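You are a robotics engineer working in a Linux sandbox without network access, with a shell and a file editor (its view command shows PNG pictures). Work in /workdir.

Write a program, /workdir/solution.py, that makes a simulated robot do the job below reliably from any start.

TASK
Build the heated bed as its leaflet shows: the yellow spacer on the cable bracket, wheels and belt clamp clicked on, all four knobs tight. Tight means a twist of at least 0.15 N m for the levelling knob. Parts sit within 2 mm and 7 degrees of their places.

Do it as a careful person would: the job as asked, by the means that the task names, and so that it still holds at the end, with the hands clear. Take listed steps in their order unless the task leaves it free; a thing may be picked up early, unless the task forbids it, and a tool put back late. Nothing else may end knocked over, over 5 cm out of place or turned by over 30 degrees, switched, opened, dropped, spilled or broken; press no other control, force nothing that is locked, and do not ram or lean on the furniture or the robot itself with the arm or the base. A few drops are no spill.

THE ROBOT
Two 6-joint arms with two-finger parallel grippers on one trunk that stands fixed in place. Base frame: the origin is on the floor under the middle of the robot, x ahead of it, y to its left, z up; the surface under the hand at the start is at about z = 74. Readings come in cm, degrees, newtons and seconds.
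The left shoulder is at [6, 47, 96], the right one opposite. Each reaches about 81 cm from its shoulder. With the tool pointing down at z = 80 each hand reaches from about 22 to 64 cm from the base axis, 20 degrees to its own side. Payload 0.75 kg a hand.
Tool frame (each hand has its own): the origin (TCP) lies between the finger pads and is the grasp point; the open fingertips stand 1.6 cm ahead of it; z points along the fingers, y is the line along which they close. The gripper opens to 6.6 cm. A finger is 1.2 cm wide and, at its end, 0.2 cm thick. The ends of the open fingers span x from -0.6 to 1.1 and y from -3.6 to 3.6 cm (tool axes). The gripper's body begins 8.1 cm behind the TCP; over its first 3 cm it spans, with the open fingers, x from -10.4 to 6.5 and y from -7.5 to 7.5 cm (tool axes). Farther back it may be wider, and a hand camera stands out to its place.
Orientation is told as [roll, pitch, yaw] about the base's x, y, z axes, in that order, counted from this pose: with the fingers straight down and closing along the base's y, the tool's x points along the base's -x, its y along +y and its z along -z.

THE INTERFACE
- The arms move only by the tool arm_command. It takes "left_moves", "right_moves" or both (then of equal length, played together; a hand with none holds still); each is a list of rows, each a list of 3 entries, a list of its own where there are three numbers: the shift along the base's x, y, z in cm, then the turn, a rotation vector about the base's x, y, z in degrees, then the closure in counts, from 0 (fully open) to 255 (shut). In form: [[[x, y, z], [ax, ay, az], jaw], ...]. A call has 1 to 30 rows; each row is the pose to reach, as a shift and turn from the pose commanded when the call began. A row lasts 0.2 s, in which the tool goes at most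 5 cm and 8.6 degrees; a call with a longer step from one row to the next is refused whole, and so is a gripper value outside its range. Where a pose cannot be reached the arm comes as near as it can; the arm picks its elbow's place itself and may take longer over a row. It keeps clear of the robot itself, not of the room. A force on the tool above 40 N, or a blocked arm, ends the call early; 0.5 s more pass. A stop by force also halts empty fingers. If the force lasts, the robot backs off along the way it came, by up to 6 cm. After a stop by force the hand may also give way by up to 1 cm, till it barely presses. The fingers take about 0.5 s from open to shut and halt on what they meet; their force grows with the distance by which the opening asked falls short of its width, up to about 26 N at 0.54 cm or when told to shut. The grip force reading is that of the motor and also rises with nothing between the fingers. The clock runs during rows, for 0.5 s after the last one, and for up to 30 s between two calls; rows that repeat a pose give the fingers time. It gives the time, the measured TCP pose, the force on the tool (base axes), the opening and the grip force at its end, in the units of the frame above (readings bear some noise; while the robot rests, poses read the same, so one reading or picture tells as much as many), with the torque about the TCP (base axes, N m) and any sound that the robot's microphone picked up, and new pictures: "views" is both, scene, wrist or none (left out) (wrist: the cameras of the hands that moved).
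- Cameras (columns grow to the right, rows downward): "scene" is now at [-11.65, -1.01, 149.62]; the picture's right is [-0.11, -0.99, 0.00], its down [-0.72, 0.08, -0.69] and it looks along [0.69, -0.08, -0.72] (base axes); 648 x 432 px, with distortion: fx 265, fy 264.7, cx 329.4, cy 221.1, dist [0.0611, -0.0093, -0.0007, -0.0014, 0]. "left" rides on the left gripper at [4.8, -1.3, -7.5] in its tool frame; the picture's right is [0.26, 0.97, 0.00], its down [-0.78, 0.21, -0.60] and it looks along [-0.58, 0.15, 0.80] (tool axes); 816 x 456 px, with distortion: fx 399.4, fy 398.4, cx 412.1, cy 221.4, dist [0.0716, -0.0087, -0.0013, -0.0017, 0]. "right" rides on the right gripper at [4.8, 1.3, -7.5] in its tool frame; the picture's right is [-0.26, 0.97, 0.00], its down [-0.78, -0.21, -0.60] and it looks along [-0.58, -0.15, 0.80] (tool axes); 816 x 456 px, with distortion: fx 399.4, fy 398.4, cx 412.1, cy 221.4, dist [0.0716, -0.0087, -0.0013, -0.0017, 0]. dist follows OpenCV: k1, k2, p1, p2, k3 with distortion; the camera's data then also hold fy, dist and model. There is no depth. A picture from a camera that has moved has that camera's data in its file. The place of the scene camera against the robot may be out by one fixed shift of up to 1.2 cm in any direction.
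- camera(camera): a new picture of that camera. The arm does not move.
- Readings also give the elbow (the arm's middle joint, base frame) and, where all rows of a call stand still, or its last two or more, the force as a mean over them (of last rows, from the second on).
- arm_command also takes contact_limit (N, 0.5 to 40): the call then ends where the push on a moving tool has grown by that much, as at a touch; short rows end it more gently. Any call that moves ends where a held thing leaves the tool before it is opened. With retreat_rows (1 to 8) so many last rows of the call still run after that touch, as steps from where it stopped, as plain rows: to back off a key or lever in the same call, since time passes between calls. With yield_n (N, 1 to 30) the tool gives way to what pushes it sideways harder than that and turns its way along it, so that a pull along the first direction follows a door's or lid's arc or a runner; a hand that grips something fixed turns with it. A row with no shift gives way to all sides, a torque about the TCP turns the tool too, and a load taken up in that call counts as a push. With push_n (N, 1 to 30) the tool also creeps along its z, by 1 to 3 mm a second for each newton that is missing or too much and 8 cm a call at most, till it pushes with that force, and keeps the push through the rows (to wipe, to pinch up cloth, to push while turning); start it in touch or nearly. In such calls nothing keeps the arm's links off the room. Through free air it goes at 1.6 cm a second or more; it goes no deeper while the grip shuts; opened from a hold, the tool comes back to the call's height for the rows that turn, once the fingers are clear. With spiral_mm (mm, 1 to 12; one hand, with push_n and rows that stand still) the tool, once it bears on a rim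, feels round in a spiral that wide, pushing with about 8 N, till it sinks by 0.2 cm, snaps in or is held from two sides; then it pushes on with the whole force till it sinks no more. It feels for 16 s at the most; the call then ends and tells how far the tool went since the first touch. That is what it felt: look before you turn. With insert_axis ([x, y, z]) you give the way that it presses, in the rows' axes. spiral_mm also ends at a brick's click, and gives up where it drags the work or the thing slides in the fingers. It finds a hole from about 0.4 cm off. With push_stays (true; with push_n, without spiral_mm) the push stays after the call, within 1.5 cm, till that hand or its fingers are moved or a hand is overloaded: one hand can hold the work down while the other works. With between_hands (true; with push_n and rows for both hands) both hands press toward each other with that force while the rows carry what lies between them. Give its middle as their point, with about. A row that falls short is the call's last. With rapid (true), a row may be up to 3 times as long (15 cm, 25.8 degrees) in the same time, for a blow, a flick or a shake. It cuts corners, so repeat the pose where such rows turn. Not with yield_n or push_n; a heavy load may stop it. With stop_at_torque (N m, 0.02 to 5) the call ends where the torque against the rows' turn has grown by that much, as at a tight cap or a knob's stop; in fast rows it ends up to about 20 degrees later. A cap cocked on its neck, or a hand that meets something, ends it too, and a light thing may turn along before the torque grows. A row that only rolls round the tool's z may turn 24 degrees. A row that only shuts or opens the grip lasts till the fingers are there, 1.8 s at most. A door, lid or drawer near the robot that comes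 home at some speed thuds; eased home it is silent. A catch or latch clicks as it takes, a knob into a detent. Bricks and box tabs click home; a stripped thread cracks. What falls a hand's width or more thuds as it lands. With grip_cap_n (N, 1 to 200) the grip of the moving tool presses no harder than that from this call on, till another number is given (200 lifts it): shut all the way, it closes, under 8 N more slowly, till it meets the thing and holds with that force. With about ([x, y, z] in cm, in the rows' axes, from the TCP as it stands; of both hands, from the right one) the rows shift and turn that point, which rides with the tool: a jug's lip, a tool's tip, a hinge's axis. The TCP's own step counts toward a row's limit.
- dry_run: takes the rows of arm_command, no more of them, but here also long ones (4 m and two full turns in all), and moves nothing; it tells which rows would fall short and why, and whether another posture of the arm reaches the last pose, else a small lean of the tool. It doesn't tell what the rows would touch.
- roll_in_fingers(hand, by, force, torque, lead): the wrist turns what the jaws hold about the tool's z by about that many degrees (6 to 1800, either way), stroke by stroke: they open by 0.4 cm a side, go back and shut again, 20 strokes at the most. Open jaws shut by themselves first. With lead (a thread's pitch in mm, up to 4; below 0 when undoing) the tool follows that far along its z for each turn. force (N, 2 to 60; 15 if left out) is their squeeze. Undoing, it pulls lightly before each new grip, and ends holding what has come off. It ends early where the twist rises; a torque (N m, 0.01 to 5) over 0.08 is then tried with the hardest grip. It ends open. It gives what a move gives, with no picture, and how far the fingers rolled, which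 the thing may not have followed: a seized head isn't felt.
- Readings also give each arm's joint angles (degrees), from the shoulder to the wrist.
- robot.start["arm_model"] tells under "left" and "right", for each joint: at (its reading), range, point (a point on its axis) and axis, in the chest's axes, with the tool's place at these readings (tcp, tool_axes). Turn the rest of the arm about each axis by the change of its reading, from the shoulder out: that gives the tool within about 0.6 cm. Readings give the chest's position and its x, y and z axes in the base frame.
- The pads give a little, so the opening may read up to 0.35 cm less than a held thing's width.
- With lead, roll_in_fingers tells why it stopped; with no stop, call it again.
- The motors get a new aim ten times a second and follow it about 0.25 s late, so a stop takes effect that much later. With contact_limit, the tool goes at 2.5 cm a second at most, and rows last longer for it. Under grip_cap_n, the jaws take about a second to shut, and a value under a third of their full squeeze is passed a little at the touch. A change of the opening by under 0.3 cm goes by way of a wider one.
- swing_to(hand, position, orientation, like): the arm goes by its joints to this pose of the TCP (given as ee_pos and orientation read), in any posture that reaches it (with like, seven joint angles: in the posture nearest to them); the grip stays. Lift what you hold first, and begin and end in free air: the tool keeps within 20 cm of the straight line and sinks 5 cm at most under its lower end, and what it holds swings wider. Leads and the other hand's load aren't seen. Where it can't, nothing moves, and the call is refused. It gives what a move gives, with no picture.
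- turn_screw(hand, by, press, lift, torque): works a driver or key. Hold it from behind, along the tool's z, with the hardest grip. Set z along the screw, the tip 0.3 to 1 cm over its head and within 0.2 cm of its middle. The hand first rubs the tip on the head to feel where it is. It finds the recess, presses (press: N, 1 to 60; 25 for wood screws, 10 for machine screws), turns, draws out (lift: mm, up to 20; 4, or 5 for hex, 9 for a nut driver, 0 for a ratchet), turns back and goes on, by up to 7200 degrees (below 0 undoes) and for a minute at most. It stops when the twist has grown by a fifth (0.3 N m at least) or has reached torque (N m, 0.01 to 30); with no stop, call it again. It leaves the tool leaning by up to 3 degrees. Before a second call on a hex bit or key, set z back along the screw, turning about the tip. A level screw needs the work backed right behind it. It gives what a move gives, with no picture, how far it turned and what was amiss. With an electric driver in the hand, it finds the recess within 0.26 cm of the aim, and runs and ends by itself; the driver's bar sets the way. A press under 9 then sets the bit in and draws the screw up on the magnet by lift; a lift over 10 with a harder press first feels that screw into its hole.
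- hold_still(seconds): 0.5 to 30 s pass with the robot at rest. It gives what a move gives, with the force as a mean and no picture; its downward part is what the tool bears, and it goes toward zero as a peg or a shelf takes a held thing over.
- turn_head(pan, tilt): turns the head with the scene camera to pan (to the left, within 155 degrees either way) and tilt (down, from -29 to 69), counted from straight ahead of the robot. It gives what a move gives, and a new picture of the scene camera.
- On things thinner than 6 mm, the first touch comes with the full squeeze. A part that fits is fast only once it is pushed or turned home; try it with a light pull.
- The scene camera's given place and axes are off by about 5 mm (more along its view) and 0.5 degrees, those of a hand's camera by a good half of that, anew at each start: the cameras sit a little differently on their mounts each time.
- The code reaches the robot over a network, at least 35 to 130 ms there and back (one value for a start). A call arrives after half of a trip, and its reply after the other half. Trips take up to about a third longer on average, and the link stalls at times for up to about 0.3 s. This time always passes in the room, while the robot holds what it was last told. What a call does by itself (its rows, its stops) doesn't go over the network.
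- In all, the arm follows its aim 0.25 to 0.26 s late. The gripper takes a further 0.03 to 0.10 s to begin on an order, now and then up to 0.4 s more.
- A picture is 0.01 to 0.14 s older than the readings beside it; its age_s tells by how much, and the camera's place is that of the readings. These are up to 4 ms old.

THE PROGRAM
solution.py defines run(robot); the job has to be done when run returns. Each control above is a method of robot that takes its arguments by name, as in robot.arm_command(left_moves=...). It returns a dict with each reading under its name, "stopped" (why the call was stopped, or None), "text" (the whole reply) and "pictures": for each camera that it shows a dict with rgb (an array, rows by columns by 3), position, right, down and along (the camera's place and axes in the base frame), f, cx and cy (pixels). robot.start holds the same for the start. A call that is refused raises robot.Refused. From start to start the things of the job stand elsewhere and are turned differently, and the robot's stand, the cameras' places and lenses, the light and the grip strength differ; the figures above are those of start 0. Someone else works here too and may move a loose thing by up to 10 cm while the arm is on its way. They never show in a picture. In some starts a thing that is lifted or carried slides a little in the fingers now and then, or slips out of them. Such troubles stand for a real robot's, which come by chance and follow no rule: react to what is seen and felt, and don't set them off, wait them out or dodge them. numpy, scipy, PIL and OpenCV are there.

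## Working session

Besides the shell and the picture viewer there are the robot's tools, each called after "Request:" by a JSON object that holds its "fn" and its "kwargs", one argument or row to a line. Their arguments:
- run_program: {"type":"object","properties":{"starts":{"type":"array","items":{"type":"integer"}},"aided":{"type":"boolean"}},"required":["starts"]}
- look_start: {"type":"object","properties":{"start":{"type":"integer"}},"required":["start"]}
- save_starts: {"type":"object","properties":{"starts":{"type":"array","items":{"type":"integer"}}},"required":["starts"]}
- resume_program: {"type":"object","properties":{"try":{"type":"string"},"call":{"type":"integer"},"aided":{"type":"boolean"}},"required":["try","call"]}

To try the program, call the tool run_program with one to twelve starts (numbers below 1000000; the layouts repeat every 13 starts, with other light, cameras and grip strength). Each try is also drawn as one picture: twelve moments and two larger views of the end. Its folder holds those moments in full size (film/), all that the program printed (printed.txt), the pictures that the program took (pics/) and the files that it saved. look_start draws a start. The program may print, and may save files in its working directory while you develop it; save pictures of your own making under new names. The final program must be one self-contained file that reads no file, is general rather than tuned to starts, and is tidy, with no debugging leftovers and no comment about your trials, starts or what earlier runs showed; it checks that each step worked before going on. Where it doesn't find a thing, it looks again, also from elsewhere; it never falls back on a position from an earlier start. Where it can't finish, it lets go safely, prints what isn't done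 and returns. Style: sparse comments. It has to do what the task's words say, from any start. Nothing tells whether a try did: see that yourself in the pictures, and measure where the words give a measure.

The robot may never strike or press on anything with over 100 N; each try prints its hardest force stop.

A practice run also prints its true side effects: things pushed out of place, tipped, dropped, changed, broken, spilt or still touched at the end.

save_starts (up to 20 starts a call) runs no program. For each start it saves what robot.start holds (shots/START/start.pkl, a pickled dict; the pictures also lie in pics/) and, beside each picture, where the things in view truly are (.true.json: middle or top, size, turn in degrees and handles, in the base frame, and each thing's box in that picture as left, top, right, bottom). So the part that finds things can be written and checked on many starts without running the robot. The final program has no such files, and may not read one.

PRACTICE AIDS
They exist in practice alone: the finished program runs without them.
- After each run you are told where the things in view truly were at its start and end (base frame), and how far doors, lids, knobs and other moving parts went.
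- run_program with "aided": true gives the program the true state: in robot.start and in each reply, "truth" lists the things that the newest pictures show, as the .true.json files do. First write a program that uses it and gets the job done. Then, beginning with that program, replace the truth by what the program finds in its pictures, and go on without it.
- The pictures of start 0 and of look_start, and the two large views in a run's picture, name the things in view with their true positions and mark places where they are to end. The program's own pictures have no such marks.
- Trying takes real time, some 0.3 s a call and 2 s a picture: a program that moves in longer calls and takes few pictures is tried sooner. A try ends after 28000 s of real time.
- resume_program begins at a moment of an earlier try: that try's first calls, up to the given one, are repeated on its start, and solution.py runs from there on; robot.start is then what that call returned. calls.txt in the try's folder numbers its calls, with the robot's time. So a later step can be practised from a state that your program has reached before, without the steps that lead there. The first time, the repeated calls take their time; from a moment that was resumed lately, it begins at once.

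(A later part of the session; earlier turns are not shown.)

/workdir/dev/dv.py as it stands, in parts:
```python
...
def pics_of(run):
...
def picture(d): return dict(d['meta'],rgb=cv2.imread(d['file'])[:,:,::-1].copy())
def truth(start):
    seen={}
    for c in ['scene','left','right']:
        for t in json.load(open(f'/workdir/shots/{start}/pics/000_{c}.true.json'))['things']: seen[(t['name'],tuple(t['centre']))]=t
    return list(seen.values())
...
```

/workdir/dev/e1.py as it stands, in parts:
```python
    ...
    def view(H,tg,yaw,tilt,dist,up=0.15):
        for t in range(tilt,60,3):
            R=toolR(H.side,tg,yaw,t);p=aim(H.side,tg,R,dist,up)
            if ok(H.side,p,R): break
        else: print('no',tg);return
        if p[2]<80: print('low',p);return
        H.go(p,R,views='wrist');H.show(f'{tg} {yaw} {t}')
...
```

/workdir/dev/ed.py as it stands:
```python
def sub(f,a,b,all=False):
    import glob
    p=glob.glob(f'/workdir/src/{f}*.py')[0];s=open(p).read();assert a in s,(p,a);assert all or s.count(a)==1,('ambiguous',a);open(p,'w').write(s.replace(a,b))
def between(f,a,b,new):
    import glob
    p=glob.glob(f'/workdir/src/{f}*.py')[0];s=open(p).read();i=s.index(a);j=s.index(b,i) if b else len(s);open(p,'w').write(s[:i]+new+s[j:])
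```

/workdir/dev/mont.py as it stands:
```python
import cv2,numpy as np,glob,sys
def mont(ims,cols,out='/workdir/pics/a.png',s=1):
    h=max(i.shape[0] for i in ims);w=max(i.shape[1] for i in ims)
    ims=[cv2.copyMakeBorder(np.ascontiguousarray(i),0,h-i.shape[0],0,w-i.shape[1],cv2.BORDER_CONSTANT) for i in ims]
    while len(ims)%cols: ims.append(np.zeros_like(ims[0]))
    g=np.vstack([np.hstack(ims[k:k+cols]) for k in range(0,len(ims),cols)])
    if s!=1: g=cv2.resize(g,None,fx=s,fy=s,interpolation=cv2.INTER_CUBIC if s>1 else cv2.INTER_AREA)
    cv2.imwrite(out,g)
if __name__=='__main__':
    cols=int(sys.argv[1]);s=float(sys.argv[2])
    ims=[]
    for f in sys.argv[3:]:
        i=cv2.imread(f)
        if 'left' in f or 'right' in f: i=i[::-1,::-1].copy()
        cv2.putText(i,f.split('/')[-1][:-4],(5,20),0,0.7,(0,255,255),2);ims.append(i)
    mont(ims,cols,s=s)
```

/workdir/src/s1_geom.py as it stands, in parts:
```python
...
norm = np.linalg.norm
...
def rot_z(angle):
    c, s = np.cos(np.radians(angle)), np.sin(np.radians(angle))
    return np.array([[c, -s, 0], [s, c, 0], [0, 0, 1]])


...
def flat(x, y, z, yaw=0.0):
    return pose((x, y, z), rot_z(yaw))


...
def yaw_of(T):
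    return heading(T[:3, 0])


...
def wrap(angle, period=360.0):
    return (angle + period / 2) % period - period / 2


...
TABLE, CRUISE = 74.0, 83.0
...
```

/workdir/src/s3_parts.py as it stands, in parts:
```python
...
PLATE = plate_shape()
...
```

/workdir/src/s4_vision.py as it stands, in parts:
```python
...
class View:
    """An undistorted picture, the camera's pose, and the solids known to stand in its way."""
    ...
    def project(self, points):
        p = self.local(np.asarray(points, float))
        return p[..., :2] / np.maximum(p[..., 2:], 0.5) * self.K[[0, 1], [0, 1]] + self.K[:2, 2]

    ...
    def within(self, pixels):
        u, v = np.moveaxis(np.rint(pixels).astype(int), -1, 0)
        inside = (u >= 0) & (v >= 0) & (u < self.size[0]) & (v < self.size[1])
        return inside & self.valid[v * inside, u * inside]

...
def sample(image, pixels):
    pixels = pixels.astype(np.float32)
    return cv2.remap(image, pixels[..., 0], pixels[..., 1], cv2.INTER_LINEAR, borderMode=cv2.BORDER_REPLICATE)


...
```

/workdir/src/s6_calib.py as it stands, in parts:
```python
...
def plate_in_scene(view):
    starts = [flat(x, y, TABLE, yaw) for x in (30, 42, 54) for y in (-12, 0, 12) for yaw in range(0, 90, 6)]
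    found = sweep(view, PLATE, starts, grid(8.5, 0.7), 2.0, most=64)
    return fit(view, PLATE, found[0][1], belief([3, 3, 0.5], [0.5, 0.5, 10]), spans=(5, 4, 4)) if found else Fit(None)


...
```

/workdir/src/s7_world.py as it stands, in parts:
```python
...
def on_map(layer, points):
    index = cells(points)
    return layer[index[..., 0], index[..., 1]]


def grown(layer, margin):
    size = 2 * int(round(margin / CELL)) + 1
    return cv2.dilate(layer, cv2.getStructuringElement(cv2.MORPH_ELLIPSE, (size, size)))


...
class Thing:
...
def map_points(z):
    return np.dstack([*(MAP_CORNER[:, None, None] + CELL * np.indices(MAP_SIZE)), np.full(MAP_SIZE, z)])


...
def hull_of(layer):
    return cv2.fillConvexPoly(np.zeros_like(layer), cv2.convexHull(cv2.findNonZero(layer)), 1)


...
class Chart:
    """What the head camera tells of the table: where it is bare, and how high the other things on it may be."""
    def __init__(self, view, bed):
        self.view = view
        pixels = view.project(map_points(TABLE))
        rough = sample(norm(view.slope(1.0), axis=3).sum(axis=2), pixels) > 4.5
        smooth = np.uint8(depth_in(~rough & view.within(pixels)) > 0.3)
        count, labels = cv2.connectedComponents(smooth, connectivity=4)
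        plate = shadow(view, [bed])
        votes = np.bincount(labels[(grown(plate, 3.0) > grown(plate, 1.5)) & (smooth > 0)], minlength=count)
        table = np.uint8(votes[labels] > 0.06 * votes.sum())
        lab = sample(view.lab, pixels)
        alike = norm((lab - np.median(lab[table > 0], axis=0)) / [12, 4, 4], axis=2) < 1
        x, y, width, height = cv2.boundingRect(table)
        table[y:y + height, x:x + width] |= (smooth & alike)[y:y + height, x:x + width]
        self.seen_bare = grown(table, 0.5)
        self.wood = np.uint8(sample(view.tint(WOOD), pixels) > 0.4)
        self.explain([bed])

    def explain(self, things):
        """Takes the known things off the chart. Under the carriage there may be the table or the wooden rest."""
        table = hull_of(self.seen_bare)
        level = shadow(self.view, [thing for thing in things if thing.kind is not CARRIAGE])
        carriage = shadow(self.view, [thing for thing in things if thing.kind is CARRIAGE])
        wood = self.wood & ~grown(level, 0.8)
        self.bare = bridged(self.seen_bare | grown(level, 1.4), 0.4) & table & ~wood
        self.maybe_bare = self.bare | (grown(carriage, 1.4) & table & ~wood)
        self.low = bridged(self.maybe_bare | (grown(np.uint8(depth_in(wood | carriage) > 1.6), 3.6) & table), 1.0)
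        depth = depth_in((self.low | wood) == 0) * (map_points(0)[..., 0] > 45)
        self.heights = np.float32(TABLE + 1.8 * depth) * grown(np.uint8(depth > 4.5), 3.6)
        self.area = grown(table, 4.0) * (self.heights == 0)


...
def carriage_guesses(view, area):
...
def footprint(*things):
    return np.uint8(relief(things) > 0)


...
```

```bash
cd /workdir/dev; python3 - <<'E'
from ed import *
between('s7','def carriage_guesses(view, area):','def footprint(','''def carriage_guesses(view, area):
    """Poses at which the view shows a cross of one colour, shaped like the carriage, among other colours."""
    spots = map_points(TABLE + 1.5)
    pixels = view.project(spots)
    lab = sample(view.lab, pixels) / np.float32([12, 3, 3])
    lab[~view.within(pixels)] = 1e3
    inside = [(r, r, 0) for r in np.linspace(4, 8.3, 6)] + [(3.6, 0, 0), (0, 3.6, 0)]
    outside = [(r + d, r - d, 0) for r in np.linspace(6.2, 8.6, 4) for d in (-1.7, 1.7)] + [(7, 0, 0), (0, 7, 0)]
    weights = np.tile(np.r_[np.full(len(inside), 1 / len(inside)), np.full(len(outside), -1 / len(outside))], 4) / 4
    cross = np.vstack([(inside + outside) @ rot_z(yaw).T for yaw in range(0, 360, 90)])
    spots = spots[::3, ::3][(area * view.within(pixels))[::3, ::3] > 0]
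    own, yaws = on_map(cv2.blur(lab, (21, 21)), spots)[:, None], range(0, 90, 5)
    scores = np.array([np.exp(-np.square(on_map(lab, spots[:, None] + cross @ rot_z(yaw).T) - own).sum(axis=2)) @ weights
                       for yaw in yaws])
    guesses = []
    for k in np.argsort(-scores.max(axis=0))[:300]:
        if scores[:, k].max() > 0.2 and all(norm((spots[k] - T[:3, 3])[:2]) > 4 for T in guesses):
            guesses.append(flat(*spots[k, :2], TABLE + 1, yaws[scores[:, k].argmax()]))
            say('   guess', spots[k], scores[:, k].max())
    return guesses[:3]


''')
E
cat > t21.py <<'E'
from dv import *
import multiprocessing as mp
OUT=[]
def say(*a): OUT.append(f'{a[1][:2].round(0)}{a[2]:.2f}')
def one(a):
    run,k=a;S=int(run.split('start')[1]);P=[d for d in pics_of(run) if d['cam']=='scene'];v=View(picture(P[min(k,len(P)-1)]));OUT.clear()
    T=plate_in_scene(v).T;c=Chart(v,Thing(None,flat(*T[:2,3],74,yaw_of(T)),PLATE));t0=time.time();g=carriage_guesses(v,c.area);t=[t for t in truth(S%13) if 'carriage' in t['name']][0]
    return f"{run} {time.time()-t0:.1f}s off {(g[0][:2,3]-t['centre'][:2]).round(1)} yaw {wrap(yaw_of(g[0])-t['yaw'],90):.0f} | {' '.join(OUT[:3])}" if g else run+' NONE'
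runs=[(r.split('/')[-1],int('025' in r)) for r in sorted(glob.glob('/workdir/runs/02[345]_start*'))]+[('025_start22',2)]
with mp.Pool(2) as p: print('\n'.join(p.map(one,runs)))
E
python3 t21.py
```

```text
023_start1 3.4s off [2.2 1.9] yaw 3 | 
023_start10 3.7s off [-22.2 -10.1] yaw 17 | 
023_start11 3.4s off [-14.7 -18.3] yaw -16 | 
023_start12 3.2s off [1.1 0.3] yaw 5 | 
023_start2 3.3s off [-17.9 -14.6] yaw -37 | 
023_start3 3.5s off [-0.8  0.3] yaw 0 | 
023_start4 3.2s off [-24.4 -10.3] yaw 29 | 
023_start5 3.7s off [  7.6 -41.4] yaw 20 | 
023_start6 2.5s off [0. 0.] yaw 1 | 
023_start7 3.4s off [1.1 0.9] yaw -1 | 
023_start8 2.6s off [-0.2  1.3] yaw -1 | 
023_start9 3.1s off [1.2 0.9] yaw -3 | 
024_start0 3.1s off [ 1.7 -0.5] yaw 0 | 
024_start1 2.9s off [2.2 1.9] yaw 3 | 
024_start12 3.1s off [1.1 0.3] yaw 5 | 
024_start7 3.5s off [1.1 0.9] yaw -1 | 
025_start13 2.5s off [-20.5 -11.3] yaw 35 | 
025_start14 3.4s off [-0.2  0.1] yaw 3 | 
025_start15 2.3s off [-19.7 -12.8] yaw -37 | 
025_start16 3.4s off [0.4 0.3] yaw 0 | 
025_start17 3.0s off [-23.8 -10.3] yaw 29 | 
025_start18 3.3s off [  4.6 -45. ] yaw 5 | 
025_start19 2.8s off [0.6 0.6] yaw 1 | 
025_start20 3.2s off [2.3 0.9] yaw -1 | 
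025_start21 2.2s off [1.6 0.1] yaw -1 | 
025_start22 3.2s off [0.  0.9] yaw 2 | 
025_start23 2.1s off [0.6 0.1] yaw 2 | 
025_start25 2.1s off [1.7 0.9] yaw 5 | 
025_start22 3.1s off [ -5.4 -23.1] yaw 32 | 
```

```bash
cd /workdir/dev; python3 - <<'E'
from ed import *
sub('s7',"""        self.seen_bare = grown(table, 0.5)
""","""        self.seen_bare = grown(table, 0.5)
        self.table = hull_of(self.seen_bare)
""")
sub('s7',"""        table = hull_of(self.seen_bare)
        level""","""        table = self.table
        level""")
E
sed -i 's/c.area/c.table/; s/^def say(\*a): OUT.append(\(.*\))$/import dv\ndv.say=lambda *a: OUT.append(\1)/' t21.py; python3 t21.py
```

```text
023_start1 3.4s off [2.2 1.9] yaw 3 | [44. 30.]0.71 [26. 14.]0.48 [78. 33.]0.47
023_start10 3.7s off [ 0.  -1.1] yaw 2 | [53. 21.]0.66 [30. 12.]0.51 [ 82. -10.]0.48
023_start11 3.4s off [2.1 0.9] yaw 4 | [45. 26.]0.73 [28.  7.]0.50 [ 33. -19.]0.45
023_start12 2.9s off [1.1 0.3] yaw 5 | [41. 29.]0.84 [29. 12.]0.50 [31. 18.]0.42
023_start2 3.3s off [ 1.3 -0.8] yaw -2 | [47. 28.]0.62 [28. 14.]0.54 [31. 33.]0.45
023_start3 3.4s off [-0.8  0.3] yaw 0 | [40. 35.]0.83 [ 60. -30.]0.48 [30. 20.]0.48
023_start4 3.2s off [-0.4 -0.7] yaw 4 | [51. 29.]0.73 [27. 20.]0.55 [84. 30.]0.42
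023_start5 2.9s off [0.4 1.2] yaw 0 | [44. 31.]0.70 [ 51. -12.]0.53 [29. 20.]0.51
023_start6 2.2s off [0. 0.] yaw 1 | [39. 30.]0.56 [ 27. -11.]0.50 [26. 14.]0.48
023_start7 2.8s off [1.1 0.9] yaw -1 | [56. 20.]0.65 [27. 65.]0.46 [ 59. -20.]0.46
023_start8 2.1s off [-0.2  1.3] yaw -1 | [39. 31.]0.78 [ 82. -10.]0.48 [ 33. -16.]0.45
023_start9 2.9s off [1.2 0.9] yaw -3 | [41. 25.]0.61 [ 29. -20.]0.51 [ 55. -15.]0.46
024_start0 2.7s off [ 1.7 -0.5] yaw 0 | [47. 32.]0.73 [29. 22.]0.47 [ 80. -19.]0.45
024_start1 2.6s off [2.2 1.9] yaw 3 | [44. 30.]0.72 [26. 14.]0.48 [ 53. -13.]0.47
024_start12 2.7s off [1.1 0.3] yaw 5 | [41. 29.]0.81 [28. 12.]0.46 [ 88. -10.]0.43
024_start7 3.1s off [1.1 0.9] yaw -1 | [56. 20.]0.65 [27. 65.]0.46 [ 59. -20.]0.46
025_start13 2.8s off [0.5 1.3] yaw 0 | [45. 34.]0.62 [24. 21.]0.50 [ 26. -12.]0.47
025_start14 2.9s off [-0.2  0.1] yaw 3 | [41. 28.]0.64 [24. 12.]0.49 [ 31. -19.]0.47
025_start15 2.3s off [-1.1 -0.2] yaw -2 | [45. 29.]0.69 [26. 16.]0.51 [80. 26.]0.49
025_start16 3.6s off [0.4 0.3] yaw 0 | [41. 35.]0.87 [32. 19.]0.51 [78. 29.]0.47
025_start17 2.9s off [ 1.4 -0.1] yaw -1 | [53. 30.]0.73 [28. 20.]0.55 [27. -9.]0.45
025_start18 3.3s off [-1.4 -1.2] yaw 0 | [42. 29.]0.78 [ 48. -15.]0.54 [28. 18.]0.52
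025_start19 2.6s off [0.6 0.6] yaw 1 | [40. 31.]0.60 [28. 15.]0.49 [ 27. -10.]0.48
025_start20 3.2s off [2.3 0.9] yaw -1 | [57. 20.]0.67 [28. 65.]0.46 [ 60. -20.]0.45
025_start21 2.6s off [1.6 0.1] yaw -1 | [41. 30.]0.80 [ 34. -16.]0.45 [28. 13.]0.41
025_start22 3.1s off [0.  0.9] yaw 2 | [39. 25.]0.59 [ 27. -21.]0.50 [ 54. -14.]0.50
025_start23 3.1s off [0.6 0.1] yaw 2 | [53. 23.]0.70 [53.  9.]0.49 [30. 13.]0.47
025_start25 2.9s off [1.7 0.9] yaw 5 | [41. 30.]0.84 [29. 12.]0.50 [ 35. -16.]0.43
025_start22 3.0s off [ -5.4 -23.1] yaw 32 | [34.  1.]0.80 [77. 20.]0.49 [24. 32.]0.45
```

```bash
cd /workdir/dev; python3 - <<'E'
from ed import *
between('s7','def carriage_guesses(view, area):','def footprint(','''def carriage_guesses(view, area):
    """Poses at which the view shows a cross of one colour, shaped like the carriage, among other colours."""
    spots = map_points(TABLE + 1.5)
    pixels = view.project(spots)
    lab = sample(view.lab, pixels) / np.float32([12, 3, 3])
    lab[~view.within(pixels)] = 1e3
    inside = [(r, r, 0) for r in np.linspace(4, 8.3, 6)] + [(3.6, 0, 0), (0, 3.6, 0)]
    outside = [(r + d, r - d, 0) for r in np.linspace(6.2, 8.6, 4) for d in (-1.7, 1.7)] + [(7, 0, 0), (0, 7, 0)]
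    spots = spots[::3, ::3][(area * view.within(pixels))[::3, ::3] > 0]
    own = on_map(cv2.blur(lab, (21, 21)), spots)[:, None]

    def alike(points, yaw):
        colours = on_map(lab, spots[:, None] + points @ rot_z(yaw).T)
        return np.exp(-np.square(colours - own).sum(axis=2)).mean(axis=1)

    arms = np.reshape([alike(inside, yaw) - alike(outside, yaw) for yaw in range(0, 360, 5)], (4, 18, -1))
    scores, guesses = (arms.mean(axis=0) + arms.min(axis=0)) / 2, []
    for k in np.argsort(-scores.max(axis=0))[:300]:
        if scores[:, k].max() > 0.25 and all(norm((spots[k] - T[:3, 3])[:2]) > 4 for T in guesses):
            guesses.append(flat(*spots[k, :2], TABLE + 1, 5 * scores[:, k].argmax()))
            say('   guess', spots[k], scores[:, k].max())
    return guesses[:3]


''')
E
python3 t21.py | cut -c5-
```

```text
start1 2.1s off [2.2 1.9] yaw 3 | [44. 30.]0.67 [ 53. -13.]0.41 [ 46. -18.]0.39
start10 1.9s off [ 0.6 -0.5] yaw 2 | [53. 22.]0.59 [30. 12.]0.40 [ 50. -21.]0.40
start11 2.5s off [2.1 0.9] yaw 4 | [45. 26.]0.67 [ 33. -19.]0.40 [31. 35.]0.37
start12 2.3s off [1.1 0.3] yaw 5 | [41. 29.]0.77 [ 41. -17.]0.37 [ 36. -19.]0.36
start2 2.0s off [ 0.7 -0.2] yaw -2 | [47. 29.]0.54 [ 56. -31.]0.40 [28. 14.]0.39
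start3 1.8s off [-0.8  0.3] yaw 0 | [40. 35.]0.78 [30. 20.]0.39 [29. 23.]0.38
start4 2.5s off [ 0.2 -0.1] yaw -1 | [52. 30.]0.65 [27. 20.]0.37 [ 51. -21.]0.36
start5 2.4s off [1.  1.2] yaw 0 | [45. 31.]0.56 [ 50. -13.]0.44 [30. 19.]0.43
start6 2.0s off [0. 0.] yaw 1 | [39. 30.]0.46 [30. 38.]0.37 [ 27. -11.]0.36
start7 2.7s off [1.1 0.9] yaw -1 | [56. 20.]0.61 [ 30. -31.]0.39 [42. 31.]0.36
start8 2.2s off [-0.2  0.7] yaw -1 | [39. 30.]0.65 [ 33. -15.]0.40 [ 83. -10.]0.37
start9 2.4s off [1.2 0.9] yaw -3 | [41. 25.]0.55 [ 29. -20.]0.45 [ 55. -15.]0.38
start0 2.4s off [ 1.7 -0.5] yaw 0 | [47. 32.]0.68 [30. 23.]0.39 [ 61. -29.]0.37
start1 2.7s off [2.2 1.9] yaw 3 | [44. 30.]0.69 [ 53. -13.]0.42 [ 46. -18.]0.40
start12 2.5s off [1.1 0.3] yaw 5 | [41. 29.]0.74 [ 41. -17.]0.37 [ 36. -19.]0.36
start7 2.7s off [1.1 0.9] yaw -1 | [56. 20.]0.61 [ 30. -31.]0.39 [42. 31.]0.36
start13 2.3s off [-0.1  1.9] yaw 0 | [45. 35.]0.56 [27. 22.]0.39 [27. 28.]0.39
start14 2.5s off [-0.2  0.1] yaw 3 | [41. 28.]0.59 [ 51. -15.]0.40 [ 31. -19.]0.39
start15 2.1s off [-1.1 -0.2] yaw -2 | [45. 29.]0.63 [ 53. -29.]0.40 [30. 35.]0.38
start16 2.6s off [0.4 0.3] yaw 0 | [41. 35.]0.82 [32. 19.]0.44 [30. 23.]0.39
start17 2.5s off [ 2.  -0.1] yaw 4 | [54. 30.]0.64 [ 51. -22.]0.38 [28. 20.]0.37
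start18 2.5s off [-1.4 -1.2] yaw 0 | [42. 29.]0.70 [ 48. -15.]0.45 [29. 18.]0.43
start19 2.3s off [0.6 0. ] yaw 1 | [40. 30.]0.55 [31. 39.]0.40 [ 51. -17.]0.38
start20 2.7s off [2.3 0.9] yaw -1 | [57. 20.]0.64 [ 32. -32.]0.39 [28. 65.]0.33
start21 2.0s off [1.6 0.1] yaw -1 | [41. 30.]0.71 [ 34. -16.]0.42 [ 62. -16.]0.34
start22 1.8s off [0.  0.9] yaw 2 | [39. 25.]0.52 [ 27. -22.]0.44 [ 54. -14.]0.39
start23 2.0s off [0.6 0.1] yaw 2 | [53. 23.]0.65 [30. 12.]0.40 [52. 10.]0.38
start25 1.8s off [1.7 0.9] yaw 5 | [41. 30.]0.79 [ 41. -17.]0.38 [ 30. -21.]0.37
start22 2.0s off [ -5.4 -23.1] yaw 32 | [34.  1.]0.75 [78. 20.]0.35 [31. 37.]0.34
```

```bash
cd /workdir && ls && wc -l src/*.py
```

```text
__pycache__
dev
pics
runs
shots
solution.py
src
start0
  137 src/s1_geom.py
  122 src/s2_shape.py
  190 src/s3_parts.py
  219 src/s4_vision.py
  270 src/s5_arm.py
   65 src/s6_calib.py
  216 src/s7_world.py
  449 src/s8_job.py
  326 src/s9_job.py
 1994 total
```

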